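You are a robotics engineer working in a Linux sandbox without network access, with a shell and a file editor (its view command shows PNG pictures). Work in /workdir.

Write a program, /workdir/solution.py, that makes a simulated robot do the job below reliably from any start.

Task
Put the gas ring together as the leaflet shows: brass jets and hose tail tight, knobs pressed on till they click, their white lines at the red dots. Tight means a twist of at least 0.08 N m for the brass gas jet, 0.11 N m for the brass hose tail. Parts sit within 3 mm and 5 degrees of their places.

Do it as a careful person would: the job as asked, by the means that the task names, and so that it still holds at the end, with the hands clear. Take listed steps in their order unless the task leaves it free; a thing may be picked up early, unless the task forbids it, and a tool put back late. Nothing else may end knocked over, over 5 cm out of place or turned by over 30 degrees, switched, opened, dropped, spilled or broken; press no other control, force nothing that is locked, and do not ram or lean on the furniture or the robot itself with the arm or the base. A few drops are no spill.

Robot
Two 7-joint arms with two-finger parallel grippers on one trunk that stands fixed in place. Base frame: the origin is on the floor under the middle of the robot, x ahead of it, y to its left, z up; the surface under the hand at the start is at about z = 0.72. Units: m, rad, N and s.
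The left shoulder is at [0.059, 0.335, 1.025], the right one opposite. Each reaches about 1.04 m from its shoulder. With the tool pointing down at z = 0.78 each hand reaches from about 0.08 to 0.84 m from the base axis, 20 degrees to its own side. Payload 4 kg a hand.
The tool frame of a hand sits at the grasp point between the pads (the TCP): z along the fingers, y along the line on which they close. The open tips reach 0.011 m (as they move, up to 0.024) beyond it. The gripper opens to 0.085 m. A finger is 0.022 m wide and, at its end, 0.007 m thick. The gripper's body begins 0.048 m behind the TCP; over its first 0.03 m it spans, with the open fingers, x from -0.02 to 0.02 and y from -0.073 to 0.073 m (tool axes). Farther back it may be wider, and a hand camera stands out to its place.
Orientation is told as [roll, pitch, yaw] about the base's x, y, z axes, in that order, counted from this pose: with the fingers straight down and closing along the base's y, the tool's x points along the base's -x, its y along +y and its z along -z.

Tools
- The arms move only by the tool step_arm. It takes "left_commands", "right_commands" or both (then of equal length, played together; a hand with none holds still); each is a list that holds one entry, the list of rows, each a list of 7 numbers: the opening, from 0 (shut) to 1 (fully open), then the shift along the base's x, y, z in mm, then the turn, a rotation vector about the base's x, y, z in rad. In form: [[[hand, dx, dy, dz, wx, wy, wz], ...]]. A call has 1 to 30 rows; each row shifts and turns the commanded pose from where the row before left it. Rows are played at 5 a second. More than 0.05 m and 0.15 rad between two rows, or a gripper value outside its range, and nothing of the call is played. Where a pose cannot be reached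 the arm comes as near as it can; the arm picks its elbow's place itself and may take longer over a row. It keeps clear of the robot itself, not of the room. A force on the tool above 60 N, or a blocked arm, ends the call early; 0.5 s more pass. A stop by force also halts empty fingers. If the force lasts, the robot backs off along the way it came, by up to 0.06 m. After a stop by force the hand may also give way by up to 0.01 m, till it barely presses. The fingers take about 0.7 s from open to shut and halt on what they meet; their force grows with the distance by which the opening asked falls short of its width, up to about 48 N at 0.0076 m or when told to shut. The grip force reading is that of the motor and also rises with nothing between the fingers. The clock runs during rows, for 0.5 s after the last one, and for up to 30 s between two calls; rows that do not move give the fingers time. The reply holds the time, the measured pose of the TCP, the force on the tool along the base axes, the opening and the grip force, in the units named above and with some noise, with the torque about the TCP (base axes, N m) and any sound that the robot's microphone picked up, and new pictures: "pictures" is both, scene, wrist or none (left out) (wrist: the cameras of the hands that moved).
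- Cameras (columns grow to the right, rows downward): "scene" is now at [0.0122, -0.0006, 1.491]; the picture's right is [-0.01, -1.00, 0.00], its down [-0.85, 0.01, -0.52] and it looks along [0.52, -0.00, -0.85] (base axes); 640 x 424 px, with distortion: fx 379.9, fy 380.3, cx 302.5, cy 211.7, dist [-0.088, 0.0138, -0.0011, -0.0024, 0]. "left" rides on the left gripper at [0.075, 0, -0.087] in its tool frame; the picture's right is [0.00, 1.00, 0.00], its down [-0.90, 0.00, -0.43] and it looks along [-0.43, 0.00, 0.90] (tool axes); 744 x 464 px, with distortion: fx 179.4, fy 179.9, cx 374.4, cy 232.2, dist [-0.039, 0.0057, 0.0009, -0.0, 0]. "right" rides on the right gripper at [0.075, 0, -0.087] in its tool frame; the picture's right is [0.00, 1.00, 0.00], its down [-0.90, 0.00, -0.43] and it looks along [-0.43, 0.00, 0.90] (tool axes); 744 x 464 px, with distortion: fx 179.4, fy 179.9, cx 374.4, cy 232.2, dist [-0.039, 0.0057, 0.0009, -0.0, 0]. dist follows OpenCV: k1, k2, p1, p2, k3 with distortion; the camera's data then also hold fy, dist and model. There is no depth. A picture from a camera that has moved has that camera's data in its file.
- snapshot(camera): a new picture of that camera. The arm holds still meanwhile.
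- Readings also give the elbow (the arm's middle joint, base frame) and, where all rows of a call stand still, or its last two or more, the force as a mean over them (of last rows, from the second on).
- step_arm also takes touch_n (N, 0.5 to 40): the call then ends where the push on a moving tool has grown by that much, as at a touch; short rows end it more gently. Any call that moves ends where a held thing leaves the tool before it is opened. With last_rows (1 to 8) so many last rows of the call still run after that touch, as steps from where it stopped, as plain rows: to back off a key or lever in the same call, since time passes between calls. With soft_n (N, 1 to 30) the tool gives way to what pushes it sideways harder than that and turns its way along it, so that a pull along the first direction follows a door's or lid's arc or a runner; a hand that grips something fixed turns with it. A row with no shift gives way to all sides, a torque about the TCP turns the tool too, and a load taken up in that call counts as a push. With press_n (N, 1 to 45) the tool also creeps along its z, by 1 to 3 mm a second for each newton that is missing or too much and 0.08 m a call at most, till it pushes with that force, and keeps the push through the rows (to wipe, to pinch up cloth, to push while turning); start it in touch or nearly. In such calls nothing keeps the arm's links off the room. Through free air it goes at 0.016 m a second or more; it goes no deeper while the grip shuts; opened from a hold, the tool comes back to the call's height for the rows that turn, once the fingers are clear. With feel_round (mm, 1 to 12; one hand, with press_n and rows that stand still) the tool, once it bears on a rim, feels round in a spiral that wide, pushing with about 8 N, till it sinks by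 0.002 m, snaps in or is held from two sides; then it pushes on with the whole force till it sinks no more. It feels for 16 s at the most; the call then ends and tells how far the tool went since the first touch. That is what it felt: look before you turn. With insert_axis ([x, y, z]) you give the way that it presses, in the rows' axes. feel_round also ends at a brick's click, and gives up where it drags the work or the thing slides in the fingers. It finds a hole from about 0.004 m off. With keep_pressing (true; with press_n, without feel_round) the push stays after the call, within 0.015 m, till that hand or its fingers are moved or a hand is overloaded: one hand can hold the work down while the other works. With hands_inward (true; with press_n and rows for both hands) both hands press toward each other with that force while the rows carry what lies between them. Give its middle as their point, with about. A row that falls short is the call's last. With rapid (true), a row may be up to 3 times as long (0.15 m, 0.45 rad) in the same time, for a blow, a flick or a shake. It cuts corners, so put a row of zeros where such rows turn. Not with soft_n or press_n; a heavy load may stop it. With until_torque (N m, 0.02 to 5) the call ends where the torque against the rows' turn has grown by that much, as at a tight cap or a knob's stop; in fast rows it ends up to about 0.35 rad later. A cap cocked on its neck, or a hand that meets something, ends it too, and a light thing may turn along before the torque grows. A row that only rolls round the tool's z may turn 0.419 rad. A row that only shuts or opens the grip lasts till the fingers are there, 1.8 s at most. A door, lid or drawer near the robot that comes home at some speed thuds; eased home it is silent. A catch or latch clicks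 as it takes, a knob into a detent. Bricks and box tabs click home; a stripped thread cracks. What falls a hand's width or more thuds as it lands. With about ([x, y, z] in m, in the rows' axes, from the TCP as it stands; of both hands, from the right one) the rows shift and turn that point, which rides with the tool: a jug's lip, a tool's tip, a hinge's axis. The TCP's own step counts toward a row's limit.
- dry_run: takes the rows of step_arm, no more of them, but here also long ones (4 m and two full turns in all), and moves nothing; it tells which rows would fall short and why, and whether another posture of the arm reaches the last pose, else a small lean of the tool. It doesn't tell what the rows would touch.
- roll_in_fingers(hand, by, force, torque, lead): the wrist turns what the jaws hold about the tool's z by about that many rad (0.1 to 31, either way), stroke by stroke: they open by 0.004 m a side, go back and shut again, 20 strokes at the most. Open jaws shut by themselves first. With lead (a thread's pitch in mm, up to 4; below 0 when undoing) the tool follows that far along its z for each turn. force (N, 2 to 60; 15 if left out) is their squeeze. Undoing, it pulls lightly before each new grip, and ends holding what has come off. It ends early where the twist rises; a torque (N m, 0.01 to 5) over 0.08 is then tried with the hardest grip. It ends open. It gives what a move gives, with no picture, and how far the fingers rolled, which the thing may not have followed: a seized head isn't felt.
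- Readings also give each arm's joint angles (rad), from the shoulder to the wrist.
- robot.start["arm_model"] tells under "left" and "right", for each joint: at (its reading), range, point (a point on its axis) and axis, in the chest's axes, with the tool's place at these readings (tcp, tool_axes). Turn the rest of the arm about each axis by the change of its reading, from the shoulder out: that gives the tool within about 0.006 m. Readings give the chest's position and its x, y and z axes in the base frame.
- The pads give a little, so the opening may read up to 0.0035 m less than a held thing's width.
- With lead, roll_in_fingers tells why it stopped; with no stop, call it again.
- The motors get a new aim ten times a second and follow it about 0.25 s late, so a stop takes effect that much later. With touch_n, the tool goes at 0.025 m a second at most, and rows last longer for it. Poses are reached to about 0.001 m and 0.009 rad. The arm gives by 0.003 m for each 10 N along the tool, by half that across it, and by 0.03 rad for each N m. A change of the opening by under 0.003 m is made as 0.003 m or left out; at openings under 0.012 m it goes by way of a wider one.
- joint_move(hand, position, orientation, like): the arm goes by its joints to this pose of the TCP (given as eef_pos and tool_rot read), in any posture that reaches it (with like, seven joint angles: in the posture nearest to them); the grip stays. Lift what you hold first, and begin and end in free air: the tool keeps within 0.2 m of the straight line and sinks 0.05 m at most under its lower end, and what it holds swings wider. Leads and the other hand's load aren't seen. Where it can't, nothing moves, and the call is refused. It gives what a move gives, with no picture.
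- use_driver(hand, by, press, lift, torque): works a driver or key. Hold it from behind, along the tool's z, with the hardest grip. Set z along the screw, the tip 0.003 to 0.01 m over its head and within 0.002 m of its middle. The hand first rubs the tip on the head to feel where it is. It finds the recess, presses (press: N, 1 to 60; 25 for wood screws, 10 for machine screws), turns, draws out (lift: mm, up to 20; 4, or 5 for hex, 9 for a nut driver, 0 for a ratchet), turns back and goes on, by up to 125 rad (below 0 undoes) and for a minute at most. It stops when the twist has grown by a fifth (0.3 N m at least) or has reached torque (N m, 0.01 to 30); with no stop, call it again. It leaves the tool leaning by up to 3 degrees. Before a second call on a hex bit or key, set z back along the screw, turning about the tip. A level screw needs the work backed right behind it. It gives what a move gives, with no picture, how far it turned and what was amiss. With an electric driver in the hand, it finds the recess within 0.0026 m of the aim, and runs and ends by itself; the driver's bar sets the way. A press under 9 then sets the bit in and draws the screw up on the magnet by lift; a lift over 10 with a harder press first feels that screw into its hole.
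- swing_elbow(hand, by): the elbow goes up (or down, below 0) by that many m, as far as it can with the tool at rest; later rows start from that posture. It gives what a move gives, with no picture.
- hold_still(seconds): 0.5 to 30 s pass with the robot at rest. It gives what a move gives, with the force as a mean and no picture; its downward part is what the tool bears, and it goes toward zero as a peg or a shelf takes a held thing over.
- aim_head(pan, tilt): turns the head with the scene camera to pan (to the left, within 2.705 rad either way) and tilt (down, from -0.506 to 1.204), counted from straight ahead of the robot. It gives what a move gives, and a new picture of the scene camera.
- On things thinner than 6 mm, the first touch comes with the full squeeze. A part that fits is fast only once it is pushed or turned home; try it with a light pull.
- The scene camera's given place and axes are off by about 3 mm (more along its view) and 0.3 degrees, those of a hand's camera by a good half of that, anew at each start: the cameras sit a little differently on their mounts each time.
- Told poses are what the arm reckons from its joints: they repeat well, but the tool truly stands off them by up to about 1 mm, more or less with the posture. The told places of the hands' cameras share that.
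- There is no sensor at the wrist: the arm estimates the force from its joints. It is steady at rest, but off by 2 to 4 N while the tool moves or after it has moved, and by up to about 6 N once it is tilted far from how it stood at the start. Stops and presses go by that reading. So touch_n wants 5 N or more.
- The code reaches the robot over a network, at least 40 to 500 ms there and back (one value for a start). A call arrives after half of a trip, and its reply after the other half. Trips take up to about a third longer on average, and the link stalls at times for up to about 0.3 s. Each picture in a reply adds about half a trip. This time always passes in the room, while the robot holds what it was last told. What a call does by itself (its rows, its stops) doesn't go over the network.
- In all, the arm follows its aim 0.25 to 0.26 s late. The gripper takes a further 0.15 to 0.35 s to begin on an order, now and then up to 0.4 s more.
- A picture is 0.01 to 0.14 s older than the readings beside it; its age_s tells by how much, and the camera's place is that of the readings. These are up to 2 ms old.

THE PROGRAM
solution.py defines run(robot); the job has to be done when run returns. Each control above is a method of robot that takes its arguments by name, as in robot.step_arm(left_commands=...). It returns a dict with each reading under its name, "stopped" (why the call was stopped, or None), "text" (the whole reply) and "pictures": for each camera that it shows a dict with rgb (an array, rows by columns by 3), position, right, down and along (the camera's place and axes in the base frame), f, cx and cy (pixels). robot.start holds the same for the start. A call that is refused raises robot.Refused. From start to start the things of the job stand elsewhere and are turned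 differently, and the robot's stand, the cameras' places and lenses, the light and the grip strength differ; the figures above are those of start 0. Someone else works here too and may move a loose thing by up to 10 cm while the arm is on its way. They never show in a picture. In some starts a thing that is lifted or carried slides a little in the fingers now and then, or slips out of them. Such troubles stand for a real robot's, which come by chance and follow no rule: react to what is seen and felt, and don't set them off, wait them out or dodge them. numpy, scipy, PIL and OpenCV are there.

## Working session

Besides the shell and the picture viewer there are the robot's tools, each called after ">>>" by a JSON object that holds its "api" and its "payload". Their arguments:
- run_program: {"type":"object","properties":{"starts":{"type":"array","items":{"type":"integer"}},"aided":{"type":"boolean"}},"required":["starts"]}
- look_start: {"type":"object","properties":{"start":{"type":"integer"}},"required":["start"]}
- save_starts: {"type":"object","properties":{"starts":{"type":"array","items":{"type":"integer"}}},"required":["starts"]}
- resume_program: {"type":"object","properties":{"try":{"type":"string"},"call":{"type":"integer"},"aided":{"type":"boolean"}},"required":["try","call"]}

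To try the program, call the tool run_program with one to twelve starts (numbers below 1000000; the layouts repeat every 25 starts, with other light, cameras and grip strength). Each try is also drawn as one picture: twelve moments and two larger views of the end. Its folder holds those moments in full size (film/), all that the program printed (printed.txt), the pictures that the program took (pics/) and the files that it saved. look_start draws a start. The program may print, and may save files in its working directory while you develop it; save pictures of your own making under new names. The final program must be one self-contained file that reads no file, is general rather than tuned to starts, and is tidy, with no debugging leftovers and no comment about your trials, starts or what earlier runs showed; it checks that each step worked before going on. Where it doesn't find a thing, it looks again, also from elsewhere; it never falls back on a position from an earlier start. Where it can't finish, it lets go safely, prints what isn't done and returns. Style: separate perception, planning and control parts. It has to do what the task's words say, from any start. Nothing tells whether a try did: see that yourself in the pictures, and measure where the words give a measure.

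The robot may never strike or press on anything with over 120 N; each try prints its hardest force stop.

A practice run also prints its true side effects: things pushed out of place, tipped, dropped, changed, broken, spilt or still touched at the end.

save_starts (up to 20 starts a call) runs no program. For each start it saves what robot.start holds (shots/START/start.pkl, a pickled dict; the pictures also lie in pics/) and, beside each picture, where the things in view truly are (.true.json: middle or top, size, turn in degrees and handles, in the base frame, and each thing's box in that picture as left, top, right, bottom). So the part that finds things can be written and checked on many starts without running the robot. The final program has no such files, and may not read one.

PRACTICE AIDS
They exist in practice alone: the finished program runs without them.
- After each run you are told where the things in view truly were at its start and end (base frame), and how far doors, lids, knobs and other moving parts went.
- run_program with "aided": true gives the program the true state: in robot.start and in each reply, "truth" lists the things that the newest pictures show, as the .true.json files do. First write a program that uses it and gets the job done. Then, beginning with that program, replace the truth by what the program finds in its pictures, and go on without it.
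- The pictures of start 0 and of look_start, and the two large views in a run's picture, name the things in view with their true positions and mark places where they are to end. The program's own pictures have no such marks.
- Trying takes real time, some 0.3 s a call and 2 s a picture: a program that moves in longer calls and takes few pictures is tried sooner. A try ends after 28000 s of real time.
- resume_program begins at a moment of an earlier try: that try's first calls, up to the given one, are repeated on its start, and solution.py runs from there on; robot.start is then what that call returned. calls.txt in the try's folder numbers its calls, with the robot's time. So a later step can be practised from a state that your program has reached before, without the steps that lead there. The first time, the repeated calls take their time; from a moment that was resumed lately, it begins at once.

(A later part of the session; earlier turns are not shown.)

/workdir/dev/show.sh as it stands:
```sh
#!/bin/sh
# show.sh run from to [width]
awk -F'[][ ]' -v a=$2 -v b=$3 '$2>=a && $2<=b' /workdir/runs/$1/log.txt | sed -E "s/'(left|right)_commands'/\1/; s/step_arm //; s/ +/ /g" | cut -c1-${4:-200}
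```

```bash
cd /workdir
grep -v '^\[[0-9]* [0-9]*\]     ' runs/014_start46/log.txt | sed -n '19,75p' | cut -c1-220
```

```text
[34 98]    gas jet [542.8 103.1 738.9] tilt 0 yaw 7 score 0.69 TRUE err [-0.2  0.1 -0.1] tilt 0 yaw -
[34 98] ===== hose tail
[36 130] dots True [[array([ 0.2, -0. ])], [array([ 0.6, -0.3]), array([0.1, 0.2])]]
[36 130] inspect True [32, 33] hose tail [547.5  20.  737.6] tilt 107 yaw -4 score 0.64 TRUE err [-0.5 -0.  -1.4] tilt 106 yaw -92.0 z [0.723, 0.754]
[36 130] plan hose tail ('right', 12, 14, (array([637.6,  42.3, 785.9]), 106))
[37 135] confirm view 34 hose tail [547.4  19.8 737.7] tilt 106 yaw -4 score 0.66 TRUE err [-0.6 -0.2 -1.3] tilt 106 yaw -92.0 z [0.723, 0.754] moved [-0.1 -0.2  0.1]
[43 148] deliver True off [ 0.5  0.2 -1.2] o 0.0216
[47 154] dots True [[array([0.2, 0.4]), array([ 0.4, -0.4])], [array([0.3, 0.2])]]
[47 154] inspect True [35, 36] hose tail [620.7  43.3 781.1] tilt 106 yaw -117 score 0.72 TRUE err [0.7 0.3 0.1] tilt 106 yaw -124.0 z [0.762, 0.8]
[47 154] plan hose tail ('right', 61, 45, (array([620.3,  42.3, 776.4]), 0))
[48 161] confirm view 37 None moved None
[50 167] dots True [[array([-0.1, -0.2]), array([ 0.4, -0.3])], [array([-0.1,  0.1]), array([ 0.5, -0.2])]]
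[50 167] inspect True [38, 39] hose tail [620.4  43.1 780.3] tilt 106 yaw -116 score 0.66 TRUE err [ 0.4  0.1 -0.7] tilt 106 yaw -124.0 z [0.762, 0.8]
[50 167] plan hose tail ('right', 53, 53, (array([620.3,  42.3, 776.4]), 0))
[51 172] confirm view 40 hose tail [620.4  43.1 780.1] tilt 105 yaw -116 score 0.65 TRUE err [ 0.4  0.1 -0.9] tilt 106 yaw -124.0 z [0.762, 0.8] moved [ 0.  -0.  -0.2]
[57 188] deliver True off [ 0.1  0.2 -2.2] o 0.0216
[61 196] dots True [[array([-0.4,  0.3]), array([ 0.7, -0.5])], [array([ 0.8, -0.4])]]
[61 196] inspect True [41, 42] hose tail [620.9  43.7 789.9] tilt 0 yaw 46 score 0.62 TRUE err [-0.1 -0.3 -0.1] tilt 0 yaw 146.0 z [0.772, 0.808]
[61 196] plan hose tail ('left', 19, 19, 'seat')
[63 203] confirm view 43 hose tail [620.8  43.3 789.9] tilt 0 yaw 45 score 0.63 TRUE err [-0.2 -0.7 -0.1] tilt 0 yaw 146.0 z [0.772, 0.808] moved [-0.1 -0.5  0. ]
[71 217] deliver True off [ 0.1  0.3 -0.1] o 0.022
[73 221] sits_on hose tail True [0. 0. 3.]
[75 225] dots True [[], []]
[75 225] inspect True [44, 45] hose tail [772.8  42.5 797.9] tilt 0 yaw 16 score 0.69 TRUE err [-0.2 -0.5 -0.1] tilt 0 yaw 115.0 z [0.78, 0.816]
[75 225] sits_on hose tail True [0.1 0.2 3. ]
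[75 225] stroke ('left', 28, 90)
[137 367] probe 0.49 [55 57 35 23 34 14  0  1  0]
[137 367] screw True
[141 374] measure_stove (array([-0.1, -0.4,  0. ]), np.float64(0.0))
[141 374] ===== left gas jet
[141 374] plan gas jet ('left', 0, 0, 'seat')
[142 377] confirm view 48 gas jet [543.  102.9 738.9] tilt 0 yaw 6 score 0.63 TRUE err [-0.  -0.1 -0.1] tilt 0 yaw -90.0 z [0.73, 0.748] moved [ 0.2 -0.2  0. ]
[149 390] deliver False off [-0.3 -0.2 -2.6] o 0.0185
[150 393] EXC in travel Hindered('the arm fell short')
[150 393] deliver False off [-0.7  2.2 59.7] o 0.0187
[155 402] measure_stove None
[158 408] measure_stove (array([ 7.1,  4.7, -0. ]), np.float64(0.47))
[158 408] STOVE now [580.6  11.8 771.9] 37.52767431705635
[160 413] dots False [[array([-5.8,  1. ]), array([-10.1,  -8.3])], [array([-2.2, -4.8])]]
[162 418] measure_stove (array([-0.3, -0.7,  0. ]), np.float64(-0.35))
[162 418] inspect True [54, 55] gas jet [540.6 104.9 796.4] tilt 179 yaw -141 score 0.62 TRUE err [-0.4 -0.1 -4.6] tilt 3 yaw -108.0 z [0.792, 0.811]
[162 418] plan gas jet ('right', 44, 45, (array([547.2, -33.5, 781.4]), 90))
[164 426] confirm view 58 None moved None
[167 435] dots True [[array([-1.1, -1.5]), array([-9.6, -2.3])], []]
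[167 435] inspect True [59, 60] gas jet [540.8 104.8 796.2] tilt 176 yaw -50 score 0.60 TRUE err [-0.2 -0.2 -4.8] tilt 3 yaw -108.0 z [0.792, 0.811]
[167 435] plan gas jet ('right', 41, 45, (array([547.2, -33.5, 781.4]), 90))
[169 445] confirm view 61 None moved None
[172 456] dots True [[array([-1.2, -1.4]), array([-9.5, -2.6])], []]
[172 456] inspect True [62, 63] gas jet [540.8 105.  800.5] tilt 3 yaw 1 score 0.68 TRUE err [-0.2 -0.  -0.5] tilt 3 yaw -108.0 z [0.792, 0.811]
[172 456] plan gas jet ('left', 3, 0, 'seat')
[173 460] confirm view 64 gas jet [541.1 104.9 801.9] tilt 0 yaw 2 score 0.63 TRUE err [ 0.1 -0.1  0.9] tilt 3 yaw -108.0 z [0.792, 0.811] moved [ 0.3 -0.1  1.4]
[180 474] STOP stopped in row 2 (left hand): it sank and bears again, or is held from two sides; the commanded pose is now th
[180 474] deliver False off [-1.8  3.8  5.5] o 0.0187
[186 483] deliver True off [-1.2  1.5  5. ] o 0.0185
[190 490] measure_stove (array([-1.5,  2.2,  0. ]), np.float64(-0.05))
[190 490] STOVE now [579.1  14.  771.9] 37.477560031061046
[192 494] dots False [[array([-5. ,  0.9])], [array([-2.1, -3.7])]]
```

View /workdir/runs/014_start46/film.png

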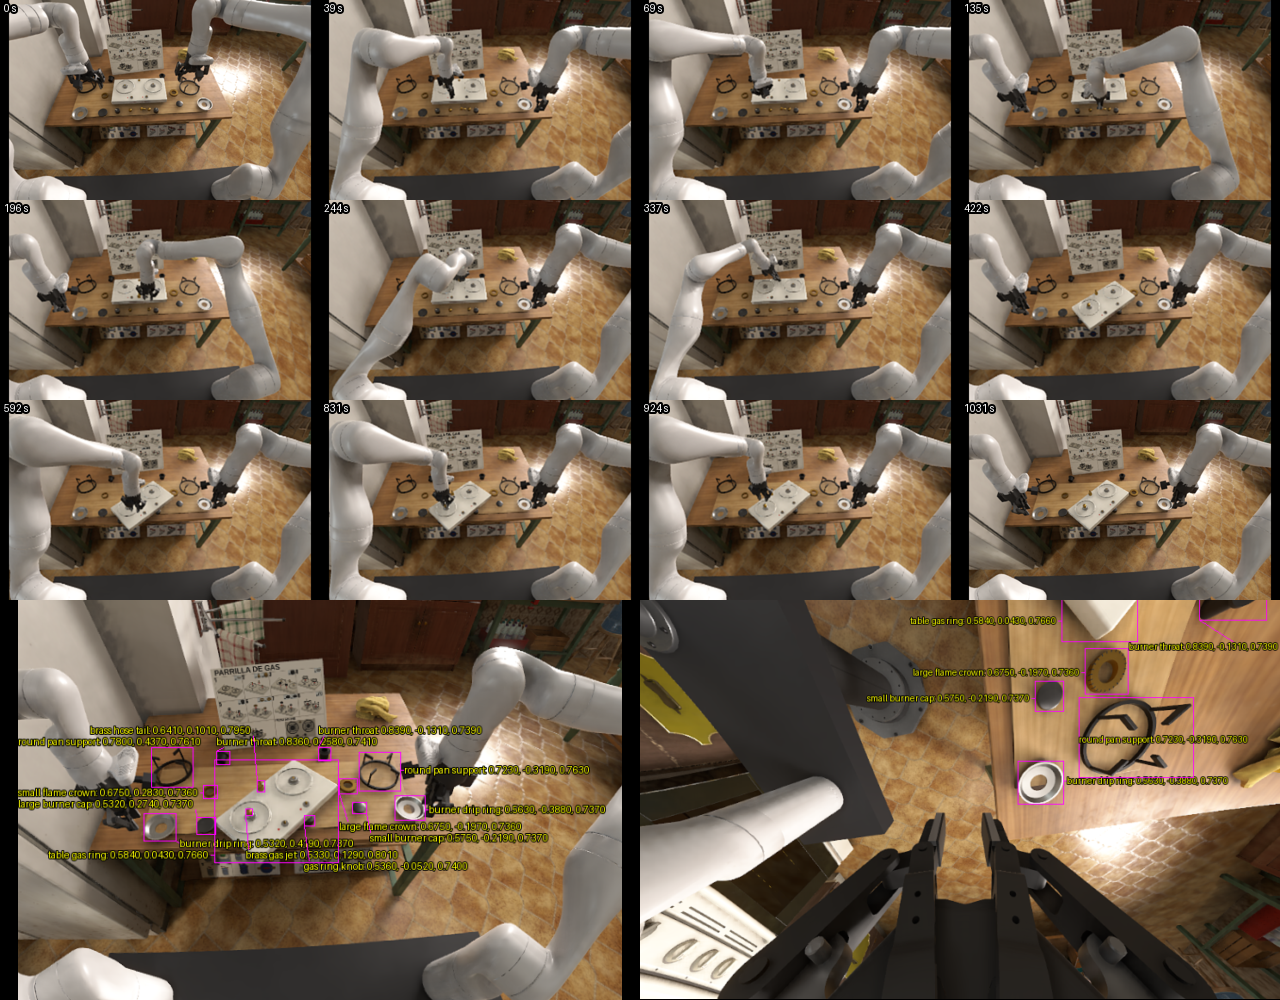

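```bash
cd /workdir; dev/show.sh 014_start46 142 153 300 | sed -E 's/ q \[[^]]*\]//'; echo; grep -h 'deliver\|probe\|^\[[0-9]* [0-9]*\] press' runs/014_start{26,27,44}/log.txt | cut -c1-100
```

```text
[142 377] {left: 10, 'pictures': 'wrist'} [543.1 102.9 817. ] [0.002, 0.0, 2.738] F [-0.6, 0.2, 1.3] T [-0.08, -0.04, -0.17] o 0.0312 0.0 
[142 377] confirm view 48 gas jet [543. 102.9 738.9] tilt 0 yaw 6 score 0.63 TRUE err [-0. -0.1 -0.1] tilt 0 yaw -90.0 z [0.73, 0.748] moved [ 0.2 -0.2 0. ]
[143 380] {left: 6, 'touch_n': 9} [542.6 103.2 765.7] [0.002, -0.002, 2.73] F [1.2, -0.2, 0.7] T [-0.05, 0.3, 0.13] o 0.0312 0.1 
[144 382] {left: 3, 'touch_n': 8} [543.1 102.9 757. ] [0.002, -0.002, 2.73] F [-0.2, -0.3, -0.2] T [0.07, -0.12, 0.13] o 0.0312 0.0 
[145 383] {left: 1} [543.1 102.9 757.4] [0.002, 0.0, 2.73] F [-0.2, -0.2, 0.1] T [0.07, -0.14, 0.13] o 0.0187 45.6 
[146 386] {left: 8} [716.9 139.7 840. ] [-0.003, 0.004, 2.882] F [1.3, -0.6, -1.9] T [-0.03, 0.2, 0.01] o 0.0185 45.8 
[147 387] {left: 2, 'touch_n': 8} [717.4 139.4 823.8] [-0.004, -0.004, 2.881] F [1.0, -0.6, 2.2] T [-0.04, 0.08, 0.26] o 0.0185 46.0 
[148 390] {left: 6, 'touch_n': 5} [716.8 139.2 813.8] [0.0, -0.002, 2.873] F [-0.4, 0.3, 1.5] T [-0.03, -0.07, 0.09] o 0.0185 45.5 !stopped in row 6 (left hand): the force on the tool changed by as much as was asked; the commanded pose now lies o
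[149 390] {left: 1, 'touch_n': 5} [716.8 139.2 813.8] [0.0, -0.002, 2.873] F [-0.9, 0.4, 3.4] T [-0.03, -0.06, 0.08] o 0.0185 45.9 
[149 390] deliver False off [-0.3 -0.2 -2.6] o 0.0185
[150 393] {left: 8} [542.2 105.3 817.1] [0.005, 0.01, 2.735] F [-9.8, 8.9, 23.1] T [-0.03, 0.43, 0.14] o 0.0187 45.8 
[150 393] EXC in travel Hindered('the arm fell short')
[150 393] deliver False off [-0.7 2.2 59.7] o 0.0187
[151 394] {left: 30, 'touch_n': 6} [543.1 104.1 814.7] [0.012, 0.012, 2.735] F [-0.4, 2.5, -9.0] T [-0.34, 0.2, 0.18] o 0.0185 46.0 !stopped in row 3 (left hand): the force on the tool changed by as much as was asked; the commanded pose now lies 
[152 397] {left: 1} [543.5 103.7 815.9] [0.014, 0.012, 2.735] F [1.1, -0.3, 0.8] T [0.26, 0.1, 0.12] o 0.0273 0.0 
[153 398] {left: 2} [542.8 103.6 873.9] [0.002, 0.003, 2.735] F [1.6, -0.2, 0.4] T [-0.06, 0.31, 0.0] o 0.0268 0.0 

[47 144] deliver True off [-0.1  0.3  0.3] o 0.0219
[59 173] deliver True off [-0.5  0.3 -1.2] o 0.0216
[72 198] deliver True off [ 0.1 -0.3 -0.4] o 0.0216
[138 324] probe 0.51 [35 20 21 49 58 46  0  0  0]
[151 346] deliver True off [-0.2 -0.2  0.2] o 0.0184
[193 451] probe 0.25 [30 27 17 13  0  4  0  0  0]
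[207 476] deliver True off [-0.2 -0.3  0. ] o 0.0189
[273 602] probe 0.39 [40 46 33 26 19 10  0  1  0]
[287 632] deliver True off [ 0.3 -0.3  0.2] o 0.0325
[295 645] press True
[309 672] deliver True off [ 0.2 -0.1  0.3] o 0.0328
[319 689] press True
[331 713] deliver True off [ 0.1  0.  -0.1] o 0.0048
[345 743] deliver True off [-0.1 -0.1  0.5] o 0.0056
[359 774] deliver True off [0.1 0.4 0.1] o 0.0444
[373 805] deliver True off [-0.   0.3 -0.1] o 0.0449
[384 829] deliver True off [-0.2  0.1  0.2] o 0.058
[396 855] deliver True off [ 0.3 -0.1  0. ] o 0.0467
[409 881] deliver True off [-0.2  0.6  0. ] o 0.0568
[423 910] deliver True off [0.2 0.8 0.3] o 0.0449
[441 947] deliver True off [ 0.3 -0.1 -0.1] o 0.006
[455 974] deliver True off [ 0.  -0.4  0. ] o 0.006
[43 151] deliver True off [-0.  -0.  -0.3] o 0.0218
[109 299] probe 0.32 [48 31 17 14 14 11  0 -1  0]
[120 322] deliver True off [-0.2 -0.1  0.1] o 0.0187
[162 443] probe 0.44 [27 49 44 40 32 22  0  1  0]
[175 475] deliver True off [-0.2  0.  -0.1] o 0.0187
[241 627] probe 0.39 [33 29 26  2 19 55 -1  0  0]
[255 660] deliver True off [0.4 0.  0.1] o 0.0326
[266 682] press True
[280 714] deliver True off [0.2 0.1 0.3] o 0.0326
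[288 731] press True
[300 760] deliver True off [ 0.9 -0.1 -0.4] o 0.0051
[314 795] deliver True off [-0.  -0.1 -0.6] o 0.0061
[328 830] deliver True off [ 0.3 -0.2  0.3] o 0.0456
[340 861] deliver True off [ 0.9 -0.3  0.2] o 0.0445
[351 886] deliver True off [0.2 0.4 0. ] o 0.0598
[363 917] deliver True off [ 0.7  0.  -0. ] o 0.0469
[375 944] deliver True off [0.2 0.1 0. ] o 0.0581
[389 976] deliver True off [ 0.6 -0.2  0. ] o 0.0449
[405 1014] deliver True off [-0.1  0.8  0.2] o 0.0061
[419 1046] deliver True off [ 0.2 -0.3 -0. ] o 0.0061
[45 144] deliver True off [-0.6  1.  -2.3] o 0.0213
[58 170] deliver True off [ 0.4  0.1 -0.1] o 0.0219
[124 306] probe 0.32 [ 4  9 32 42 21 15 -1  0  0]
[137 328] deliver True off [-0.2 -0.2 -0.3] o 0.0189
[179 439] probe 0.27 [20  3 14 29 30 21  0  0  0]
[195 474] deliver True off [ 0.  -0.5  0.4] o 0.0175
[209 506] deliver True off [ 0.2 -0.3  0.6] o 0.0184
[276 647] probe 0.18 [ 32  13 -15  -8 -11   9   0   0  -1]
[288 672] deliver True off [ 0.9 -0.5  0. ] o 0.0324
[299 692] press True
[313 721] deliver True off [0.3 0.1 0.3] o 0.0327
[322 738] press True
[334 764] deliver True off [ 0.4 -0.2 -0.3] o 0.0051
[346 792] deliver True off [ 0.1 -0.4  0.4] o 0.0049
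[358 822] deliver True off [1.3 0.1 0.1] o 0.0456
[372 854] deliver True off [0.4 0.  0.1] o 0.0456
[385 883] deliver True off [ 0.3  0.5 -0.3] o 0.0581
[398 913] deliver True off [-0.5 -0.9 -0.1] o 0.0464
[413 945] deliver True off [ 0.2  0.4 -0.8] o 0.0581
[426 971] deliver True off [ 0.1 -0.1  0.2] o 0.0581
[438 996] deliver True off [ 0.4  0.4 -0.1] o 0.044
[454 1031] deliver True off [-0.  -0.   0.1] o 0.0059
[468 1059] deliver True off [ 0.4 -0.2  0.4] o 0.0059
```

```bash
cd /workdir; grep -v '^\[[0-9]* [0-9]*\]     ' runs/014_start42/log.txt | sed -n '19,$p' | grep -v 'dots True\|sits_on' | cut -c1-190
```

```text
[36 103]    gas jet [489.2 104.1 729.3] tilt 91 yaw 12 score 0.66 TRUE err [ 0.2 -0.9  0.3] tilt 90 ya
[36 103] ===== hose tail
[38 135] inspect True [33, 34] hose tail [541.8  27.9 738.9] tilt 106 yaw 4 score 0.65 TRUE err [ 0.8  0.9 -0.1] tilt 106 yaw -28.0 z [0.723, 0.754]
[38 135] plan hose tail ('right', 2, 14, (array([638.3,  43.1, 785.9]), 106))
[39 139] confirm view 35 hose tail [541.9  27.9 738.8] tilt 106 yaw 5 score 0.67 TRUE err [ 0.9  0.9 -0.2] tilt 106 yaw -28.0 z [0.723, 0.754] moved [ 0.   0.  -0.1]
[45 154] deliver True off [ 0.4  0.3 -0.3] o 0.0221
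[49 161] inspect True [36, 37] hose tail [621.8  45.3 781.2] tilt 106 yaw -158 score 0.70 TRUE err [0.8 0.3 0.2] tilt 106 yaw -160.0 z [0.765, 0.797]
[49 161] plan hose tail ('right', 61, 45, (array([621. ,  43.1, 776.4]), 0))
[50 167] confirm view 38 hose tail [621.8  45.4 781. ] tilt 106 yaw -159 score 0.68 TRUE err [0.8 0.4 0. ] tilt 106 yaw -160.0 z [0.765, 0.797] moved [-0.   0.1 -0.2]
[56 183] deliver True off [-0.1  0.3 -2.9] o 0.0216
[60 190] inspect True [39, 40] hose tail [621.2  43.9 789.9] tilt 0 yaw -1 score 0.69 TRUE err [ 1.2 -0.1 -0.1] tilt 0 yaw 150.0 z [0.772, 0.808]
[60 190] plan hose tail ('left', 19, 19, 'seat')
[62 197] confirm view 41 hose tail [620.8  43.7 789.9] tilt 0 yaw -2 score 0.67 TRUE err [ 0.8 -0.3 -0.1] tilt 0 yaw 150.0 z [0.772, 0.808] moved [-0.5 -0.2  0. ]
[68 209] deliver True off [-0.1 -0.7 -0.2] o 0.0221
[72 216] inspect True [42, 43] hose tail [773.4  43.1 797.9] tilt 0 yaw -28 score 0.63 TRUE err [ 0.4  0.1 -0.1] tilt 0 yaw 122.0 z [0.78, 0.816]
[72 216] stroke ('left', 28, 90)
[134 348] probe 0.16 [-30  10  14  20  14  11   0   1   0]
[146 364] probe 0.60 [37 69 51 60 51 36 -1  0  0]
[146 364] screw True
[150 371] measure_stove (array([ 0.1, -0.2,  0. ]), np.float64(-0.32))
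[150 371] ===== left gas jet
[152 376] inspect True [46, 47] gas jet [488.8 104.8 728.5] tilt 91 yaw 9 score 0.59 TRUE err [-0.2 -0.2 -0.5] tilt 90 yaw 104.0 z [0.718, 0.741]
[152 376] plan gas jet ('right', 46, 45, (array([621. ,  43.1, 776.4]), 0))
[154 384] confirm view 48 gas jet [488.8 104.7 729.3] tilt 92 yaw 1 score 0.59 TRUE err [-0.2 -0.3  0.3] tilt 90 yaw 104.0 z [0.718, 0.741] moved [ 0.  -0.   0.8]
[158 392] STOP stopped in row 4 (right hand): the held thing left the tool; the commanded pose is now the measured one
[158 392] EXC in travel Hindered('stopped in row 4 (right hand): the held thing left the tool; the commanded pose is now the measured one')
[158 392] deliver False off [-111.3   58.1   24.4] o 0.0
[158 392] deliver False off [12.1 -5.6 71.3] o 0.0
[162 399] measure_stove (array([-0.3, -0.1,  0. ]), np.float64(-0.41))
[167 413] inspect False [] gas jet [500.8  99.8 734.9] tilt 87 yaw -13 score 0.59 TRUE err [ 0.8 27.8  5.9] tilt 180 yaw -63.0 z [0.72, 0.738]
[167 413] SEARCH gas jet [500.8  99.8 734.9]
[171 422] find_parts 1 of 1
[171 422]    gas jet [501.1  70.  730.9] tilt 81 yaw 1 score 0.57 TRUE err [ 1.1 -2.   1.9] tilt 180 ya
[171 422] plan gas jet ('right', 17, 0, (array([630. ,  43.1, 781.4]), 90))
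[173 430] confirm view 59 gas jet [501.2  69.8 732.1] tilt 77 yaw -0 score 0.54 TRUE err [ 1.2 -2.2  3.1] tilt 180 yaw -63.0 z [0.72, 0.738] moved [ 0.  -0.3  1.2]
[181 446] deliver True off [0.5 0.3 2.1] o 0.0181
[185 453] inspect True [60, 61] gas jet [627.5  44.8 780.9] tilt 180 yaw -177 score 0.74 TRUE err [ 0.5  0.8 -0.1] tilt 180 yaw -157.0 z [0.772, 0.79]
[185 453] plan gas jet ('left', 58, 32, (array([627.9,  48.9, 781.4]), 90))
[187 462] confirm view 62 gas jet [625.3  44.3 780.9] tilt 180 yaw 178 score 0.56 TRUE err [-1.7  0.3 -0.1] tilt 180 yaw -157.0 z [0.772, 0.79] moved [-2.2 -0.4  0. ]
[195 478] deliver True off [0.1 0.2 1.5] o 0.0181
[199 485] inspect True [63, 64] gas jet [623.2  42.  781.1] tilt 90 yaw -111 score 0.66 TRUE err [ 0.2 -0.   0.1] tilt 90 yaw -49.0 z [0.77, 0.793]
[199 485] plan gas jet ('right', 52, 38, 'seat')
[201 494] confirm view 65 gas jet [623.4  41.7 781.2] tilt 89 yaw -110 score 0.68 TRUE err [ 0.4 -0.3  0.2] tilt 90 yaw -49.0 z [0.77, 0.793] moved [ 0.2 -0.3  0. ]
[209 514] deliver True off [-0.2 -0.2  1. ] o 0.0185
[215 529] inspect True [66, 67] gas jet [716.8 140.3 797.9] tilt 0 yaw 33 score 0.60 TRUE err [-0.2  0.3 -0.1] tilt 0 yaw 166.0 z [0.789, 0.807]
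[215 529] stroke ('left', 0, 180)
[253 638] probe 0.37 [13 26 30 35 45 25  0 -1  0]
[253 638] screw True
[257 644] measure_stove (array([0.1, 0.4, 0. ]), np.float64(-0.0))
[257 644] ===== right gas jet
[257 644] plan gas jet ('right', 10, 10, 'seat')
[259 652] confirm view 70 gas jet [543.6 -16.2 738.9] tilt 0 yaw -1 score 0.60 TRUE err [ 0.6  0.8 -0.1] tilt 0 yaw -90.0 z [0.73, 0.748] moved [-0.3  0.7  0. ]
[262 658] EXC in take Hindered("the fingers didn't close on the part")
[262 658] EXC in carry Hindered("the fingers didn't close on the part")
[269 674] inspect False [] gas jet [543.6 -16.2 738.9] tilt 0 yaw -1 score 0.73 TRUE err [-10.4 -94.2  -0.1] tilt 0 yaw -83.0 z [0.73, 0.748]
[269 674] SEARCH gas jet [543.6 -16.2 738.9]
[273 683] find_parts 1 of 1
[273 683]    gas jet [554.7  78.3 738.9] tilt 0 yaw -1 score 0.72 TRUE err [ 0.7  0.3 -0.1] tilt 0 yaw 
[273 683] plan gas jet ('right', 10, 10, 'seat')
[274 687] confirm view 79 gas jet [555.   78.2 738.9] tilt 0 yaw -2 score 0.63 TRUE err [ 1.   0.2 -0.1] tilt 0 yaw -83.0 z [0.73, 0.748] moved [ 0.3 -0.2  0. ]
[282 703] deliver True off [-0.4  0.5  0.1] o 0.0189
[286 710] inspect True [80, 81] gas jet [717.7 -53.  797.9] tilt 0 yaw 19 score 0.63 TRUE err [ 0.7  1.  -0.1] tilt 0 yaw -66.0 z [0.789, 0.807]
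[286 710] stroke ('right', 10, 90)
[348 846] probe 0.28 [14 13 17 27 26 29  0  0  0]
[348 846] screw True
[352 853] measure_stove (array([0.9, 0.3, 0. ]), np.float64(-0.18))
[352 853] STOVE now [694.4  43.9 771.9] 0.11671567009521967
[352 853] ===== left knob
[352 853] plan knob ('left', 0, 0, 'seat')
[354 861] confirm view 84 knob [525.6 197.  739.9] tilt 0 yaw 20 score 0.49 TRUE err [-0.4  0.  -0.1] tilt 0 yaw -162.0 z [0.73, 0.75] spinerr 2 moved [ 0.6 -0.1  0. ]
[360 874] deliver True off [-0.6 -0.2  0.3] o 0.0323
[364 881] inspect True [85, 86] knob [618.8  92.  785.9] tilt 0 yaw 89 score 0.54 TRUE err [-0.2 -0.  -0.1] tilt 0 yaw -91.0 z [0.776, 0.796] spinerr -0
[370 892] HEARD snap
[370 892] press True
[374 898] measure_stove (array([-0.5, -0.3,  0. ]), np.float64(0.02))
[374 898] ===== right knob
[377 907] inspect True [89, 90] knob [ 502.8 -109.8  736.2] tilt 27 yaw -20 score 0.60 TRUE err [0.8 0.2 0.2] tilt 28 yaw 161.0 z [0.718, 0.755] spinerr -1
[377 907] plan knob ('right', 15, 19, 'seat')
[378 911] confirm view 91 knob [ 502.8 -109.6  736.2] tilt 28 yaw -20 score 0.60 TRUE err [0.8 0.4 0.2] tilt 28 yaw 161.0 z [0.718, 0.755] spinerr -1 moved [-0.   0.1 -0.1]
[386 929] deliver True off [0.1 0.3 0.7] o 0.0328
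[390 936] inspect True [92, 93] knob [619.3  -4.2 785.9] tilt 0 yaw 91 score 0.50 TRUE err [ 0.3  0.8 -0.1] tilt 0 yaw -87.0 z [0.776, 0.796] spinerr -2
[394 944] HEARD snap
[394 944] press True
[398 950] measure_stove (array([-0.3, -0.1,  0. ]), np.float64(-0.08))
[398 950] ===== left drip ring
[398 950] plan drip ring ('left', 38, 38, 'seat')
[400 959] confirm view 96 drip ring [576.1 433.1 737.4] tilt 0 yaw -3 score 0.50 TRUE err [1.1 1.1 0.4] tilt 0 yaw 121.0 z [0.73, 0.745] moved [1.2 0.7 0. ]
[407 979] deliver True off [ 0.5 -0.2 -0.5] o 0.0057
[411 987] inspect True [97, 98] drip ring [718.3 140.6 779.4] tilt 0 yaw -150 score 0.53 TRUE err [0.3 0.6 0.4] tilt 0 yaw -26.0 z [0.772, 0.787]
[411 987] ===== right drip ring
[414 996] inspect True [99, 100] drip ring [ 525.2 -391.   735.8] tilt 13 yaw 0 score 0.62 TRUE err [ 1.2  1.  -0.2] tilt 13 yaw 73.0 z [0.715, 0.757]
[414 996] plan drip ring ('right', 25, 38, 'seat')
[415 1000] confirm view 101 drip ring [ 525.3 -391.   736. ] tilt 13 yaw -0 score 0.58 TRUE err [1.3 1.  0. ] tilt 13 yaw 73.0 z [0.715, 0.757] moved [ 0.  -0.1  0.2]
[423 1020] deliver True off [ 0.8 -0.4  0.3] o 0.0048
[427 1027] inspect True [102, 103] drip ring [719.5 -53.  779.4] tilt 0 yaw -150 score 0.57 TRUE err [0.5 1.  0.4] tilt 0 yaw -78.0 z [0.772, 0.787]
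[427 1027] ===== left burner throat
[427 1027] plan burner throat ('left', 19, 19, 'seat')
[429 1035] confirm view 104 burner throat [837.3 200.  738.9] tilt 0 yaw -1 score 0.53 TRUE err [ 0.3 -0.  -0.1] tilt 0 yaw 96.0 z [0.72, 0.758] moved [-0.4 -0.8  0. ]
[435 1050] deliver True off [ 0.3 -0.  -0.1] o 0.0451
[439 1057] inspect True [105, 106] burner throat [718.1 140.5 794.9] tilt 0 yaw -30 score 0.48 TRUE err [ 0.1 -0.5 -0.1] tilt 0 yaw 68.0 z [0.776, 0.814]
[439 1057] ===== right burner throat
[442 1066] inspect True [107, 108] burner throat [ 841.3 -179.2  739.9] tilt 81 yaw -6 score 0.62 TRUE err [ 0.3  0.8 -0.1] tilt 80 yaw -133.0 z [0.709, 0.771]
[442 1066] plan burner throat ('right', 25, 26, (array([ 609.7, -206.9,  747.1]), 80))
[443 1072] confirm view 109 burner throat [ 841.3 -179.4  739.9] tilt 81 yaw -6 score 0.61 TRUE err [ 0.3  0.6 -0.1] tilt 80 yaw -133.0 z [0.709, 0.771] moved [-0.  -0.1 -0. ]
[451 1091] deliver True off [ 0.3  0.2 -0.7] o 0.0447
[455 1099] inspect True [110, 111] burner throat [ 591.7 -207.2  751. ] tilt 81 yaw 3 score 0.60 TRUE err [1.7 0.8 0. ] tilt 80 yaw 49.0 z [0.721, 0.781]
[455 1099] plan burner throat ('right', 45, 38, 'seat')
[456 1106] confirm view 112 burner throat [ 591.5 -207.   750.7] tilt 80 yaw 3 score 0.58 TRUE err [ 1.5  1.  -0.3] tilt 80 yaw 49.0 z [0.721, 0.781] moved [-0.1  0.2 -0.3]
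[460 1114] STOP stopped in row 7 (right hand): the held thing left the tool; the commanded pose is now the measured one
[460 1114] EXC in travel Hindered('stopped in row 7 (right hand): the held thing left the tool; the commanded pose is now the measured one')
[460 1114] deliver False off [ -94.  -141.8   75.9] o 0.0349
[460 1114] deliver False off [ 14.3  12.1 104.2] o 0.0349
[464 1121] measure_stove (array([-0.3, -0.4,  0. ]), np.float64(-0.26))
[468 1131] inspect False [] burner throat [ 606.5 -189.6  750.9] tilt 82 yaw -30 score 0.60 TRUE err [27.5 67.4 -0.1] tilt 80 yaw -84.0 z [0.717, 0.785]
[468 1131] SEARCH burner throat [ 606.5 -189.6  750.9]
[472 1141] find_parts 1 of 1
[472 1141]    burner throat [ 580.2 -256.3  750.8] tilt 80 yaw -4 score 0.63 TRUE err [ 1.2  0.7 -0.2] t
[472 1141] plan burner throat ('right', 48, 38, 'seat')
[474 1154] confirm view 123 burner throat [ 580.1 -256.2  750.8] tilt 80 yaw -4 score 0.62 TRUE err [ 1.1  0.8 -0.2] tilt 80 yaw -84.0 z [0.717, 0.785] moved [-0.1  0.1 -0. ]
[483 1178] deliver True off [ 0.5 -0.1  0. ] o 0.046
[487 1185] inspect True [124, 125] burner throat [719.2 -52.7 794.9] tilt 0 yaw -105 score 0.53 TRUE err [ 0.2  1.3 -0.1] tilt 0 yaw 132.0 z [0.776, 0.814]
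[487 1185] ===== left large flame crown
[487 1185] plan large flame crown ('right', 28, 28, 'seat')
[488 1188] confirm view 126 large flame crown [ 676.6 -196.1  735.9] tilt 0 yaw 1 score 0.53 TRUE err [ 0.6  0.9 -0.1] tilt 0 yaw -90.0 z [0.73, 0.742] moved [1.  0.4 0. ]
[492 1196] HEARD thud
[492 1196] STOP stopped in row 6 (right hand): the held thing left the tool; the commanded pose is now the measured one
[492 1196] EXC in travel Hindered('stopped in row 6 (right hand): the held thing left the tool; the commanded pose is now the measured one')
[492 1196] deliver False off [ -29.1 -231.4   26.1] o 0.0027
[492 1196] deliver False off [ 12.6 105.7 105.1] o 0.0027
[496 1203] measure_stove (array([-0.1,  0.1,  0. ]), np.float64(-0.06))
[500 1212] inspect False [] large flame crown [689.2 -90.4 815.4] tilt 1 yaw -8 score 0.65 TRUE err [ 8.2 76.6 79.4] tilt 0 yaw -92.0 z [0.73, 0.742]
[500 1212] SEARCH large flame crown [689.2 -90.4 815.4]
[504 1220] find_parts 1 of 1
[504 1220]    large flame crown [ 681.4 -166.1  735.4] tilt 3 yaw -0 score 0.55 TRUE err [ 0.4  0.9 -0.6
[504 1220] plan large flame crown ('right', 25, 28, 'seat')
[505 1223] confirm view 137 large flame crown [ 681.3 -165.9  735.3] tilt 2 yaw -0 score 0.53 TRUE err [ 0.3  1.1 -0.7] tilt 0 yaw -92.0 z [0.73, 0.742] moved [-0.1  0.2 -0.1]
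[511 1237] deliver True off [ 0.7 -0.1  0.3] o 0.058
[516 1248] inspect True [138, 139] large flame crown [719.  140.3 814.9] tilt 0 yaw -30 score 0.55 TRUE err [ 0.   0.3 -0.1] tilt 0 yaw -121.0 z [0.809, 0.821]
[516 1248] ===== right small flame crown
[516 1248] plan small flame crown ('left', 19, 19, 'seat')
[517 1251] confirm view 140 small flame crown [676.1 283.1 735.9] tilt 0 yaw 3 score 0.46 TRUE err [ 0.1  0.1 -0.1] tilt 0 yaw -90.0 z [0.73, 0.742] moved [1.3 0.1 0. ]
[523 1265] deliver True off [-0.  -0.5  0.2] o 0.0468
[527 1272] inspect True [141, 142] small flame crown [717.9 -53.  814.9] tilt 0 yaw 32 score 0.58 TRUE err [-0.1 -0.  -0.1] tilt 0 yaw -63.0 z [0.809, 0.821]
[527 1272] ===== left large burner cap
[527 1272] plan large burner cap ('left', 0, 0, 'seat')
[528 1276] confirm view 143 large burner cap [559.2 296.9 737.4] tilt 0 yaw 0 score 0.59 TRUE err [ 0.2 -0.1  0.4] tilt 0 yaw -33.0 z [0.73, 0.745] moved [ 0.3 -0.3  0. ]
[532 1285] HEARD thud
[532 1285] STOP stopped in row 7 (left hand): the held thing left the tool; the commanded pose is now the measured one
[532 1285] EXC in travel Hindered('stopped in row 7 (left hand): the held thing left the tool; the commanded pose is now the measured one')
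[532 1285] deliver False off [-89.9  88.2  26.3] o 0.008
[532 1285] deliver False off [ 69.2 -67.8 111.3] o 0.008
[536 1291] measure_stove (array([0.4, 0.1, 0. ]), np.float64(0.28))
[540 1300] inspect False [] large burner cap [628.4 229.2 779.5] tilt 0 yaw -6 score 0.59 TRUE err [ 41.4 -38.8  42.5] tilt 0 yaw -36.0 z [0.73, 0.745]
[540 1300] SEARCH large burner cap [628.4 229.2 779.5]
[544 1308] find_parts 1 of 1
[544 1308]    large burner cap [587.5 268.6 737.4] tilt 0 yaw 1 score 0.58 TRUE err [0.5 0.6 0.4] tilt 0
[544 1308] plan large burner cap ('left', 0, 0, 'seat')
[545 1311] confirm view 154 large burner cap [587.4 268.7 737.4] tilt 0 yaw 2 score 0.59 TRUE err [0.4 0.7 0.4] tilt 0 yaw -36.0 z [0.73, 0.745] moved [-0.2  0.2  0. ]
[552 1326] deliver True off [ 0.5 -0.3  0. ] o 0.0571
[556 1333] inspect True [155, 156] large burner cap [718.9 140.5 822.4] tilt 0 yaw 12 score 0.50 TRUE err [-0.1  0.5  0.4] tilt 0 yaw -23.0 z [0.815, 0.83]
[556 1333] ===== right small burner cap
[559 1341] inspect True [157, 158] small burner cap [ 501.5 -281.5  733.1] tilt 25 yaw 9 score 0.65 TRUE err [0.5 0.5 0.1] tilt 26 yaw -157.0 z [0.714, 0.753]
[559 1341] plan small burner cap ('right', 5, 28, (array([631. ,  43.1, 771.9]), 0))
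[560 1345] confirm view 159 small burner cap [ 501.6 -281.5  732.9] tilt 26 yaw 8 score 0.64 TRUE err [ 0.6  0.5 -0.1] tilt 26 yaw -157.0 z [0.714, 0.753] moved [ 0.1  0.  -0.2]
[564 1353] STOP stopped in row 4 (right hand): the held thing left the tool; the commanded pose is now the measured one
[564 1353] EXC in travel Hindered('stopped in row 4 (right hand): the held thing left the tool; the commanded pose is now the measured one')
[564 1353] deliver False off [-118.  -304.7   47.7] o 0.0023
[564 1353] deliver False off [ 8.2 19.9 93.4] o 0.0023
[568 1360] measure_stove (array([0.2, 0.3, 0. ]), np.float64(0.04))
[570 1365] inspect True [162, 163] small burner cap [ 491.8 -269.9  728.9] tilt 6 yaw -2 score 0.50 TRUE err [ 0.8  1.1 -0.1] tilt 7 yaw 178.0 z [0.719, 0.739]
[570 1365] plan small burner cap ('right', 4, 10, 'seat')
[571 1367] confirm view 164 small burner cap [ 491.7 -269.7  728.9] tilt 6 yaw -2 score 0.53 TRUE err [ 0.7  1.3 -0.1] tilt 7 yaw 178.0 z [0.719, 0.739] moved [-0.   0.1  0. ]
[579 1386] deliver True off [-0.1  0.5 -0. ] o 0.0447
[583 1392] inspect True [165, 166] small burner cap [718.8 -52.2 822.4] tilt 0 yaw -121 score 0.49 TRUE err [-0.2  0.8  0.4] tilt 0 yaw 60.0 z [0.815, 0.83]
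[583 1392] ===== left pan support
[586 1404] inspect True [167, 168] pan support [759.3 464.7 760.1] tilt 6 yaw 66 score 0.58 TRUE err [ 0.3  0.7 -0.9] tilt 6 yaw 111.0 z [0.717, 0.805] spinerr 0
[586 1404] plan pan support ('left', 11, 10, 'seat')
[587 1408] confirm view 169 pan support [759.3 464.5 760.3] tilt 6 yaw 66 score 0.60 TRUE err [ 0.3  0.5 -0.7] tilt 6 yaw 111.0 z [0.717, 0.805] spinerr 0 moved [ 0.1 -0.2  0.2]
[595 1424] deliver True off [-0.6 -0.1 -0.1] o 0.0061
[599 1431] inspect True [170, 171] pan support [718.2 141.1 804.9] tilt 0 yaw 45 score 0.49 TRUE err [ 0.2  0.1 -0.1] tilt 0 yaw 90.0 z [0.772, 0.838] spinerr 0
[599 1431] ===== right pan support
[599 1431] plan pan support ('right', 0, 0, 'seat')
[601 1439] confirm view 172 pan support [ 721.1 -344.6  762.9] tilt 0 yaw 50 score 0.62 TRUE err [ 1.1  1.4 -0.1] tilt 0 yaw 95.0 z [0.73, 0.796] spinerr -0 moved [1.3 0.9 0. ]
[609 1457] deliver True off [-0.1 -0.4  0.3] o 0.0061
[613 1464] inspect True [173, 174] pan support [718.9 -53.2 804.9] tilt 0 yaw 135 score 0.53 TRUE err [ 0.9  0.8 -0.1] tilt 0 yaw -180.0 z [0.772, 0.838] spinerr 0
[616 1469] end; cpu 59 rss 450
```

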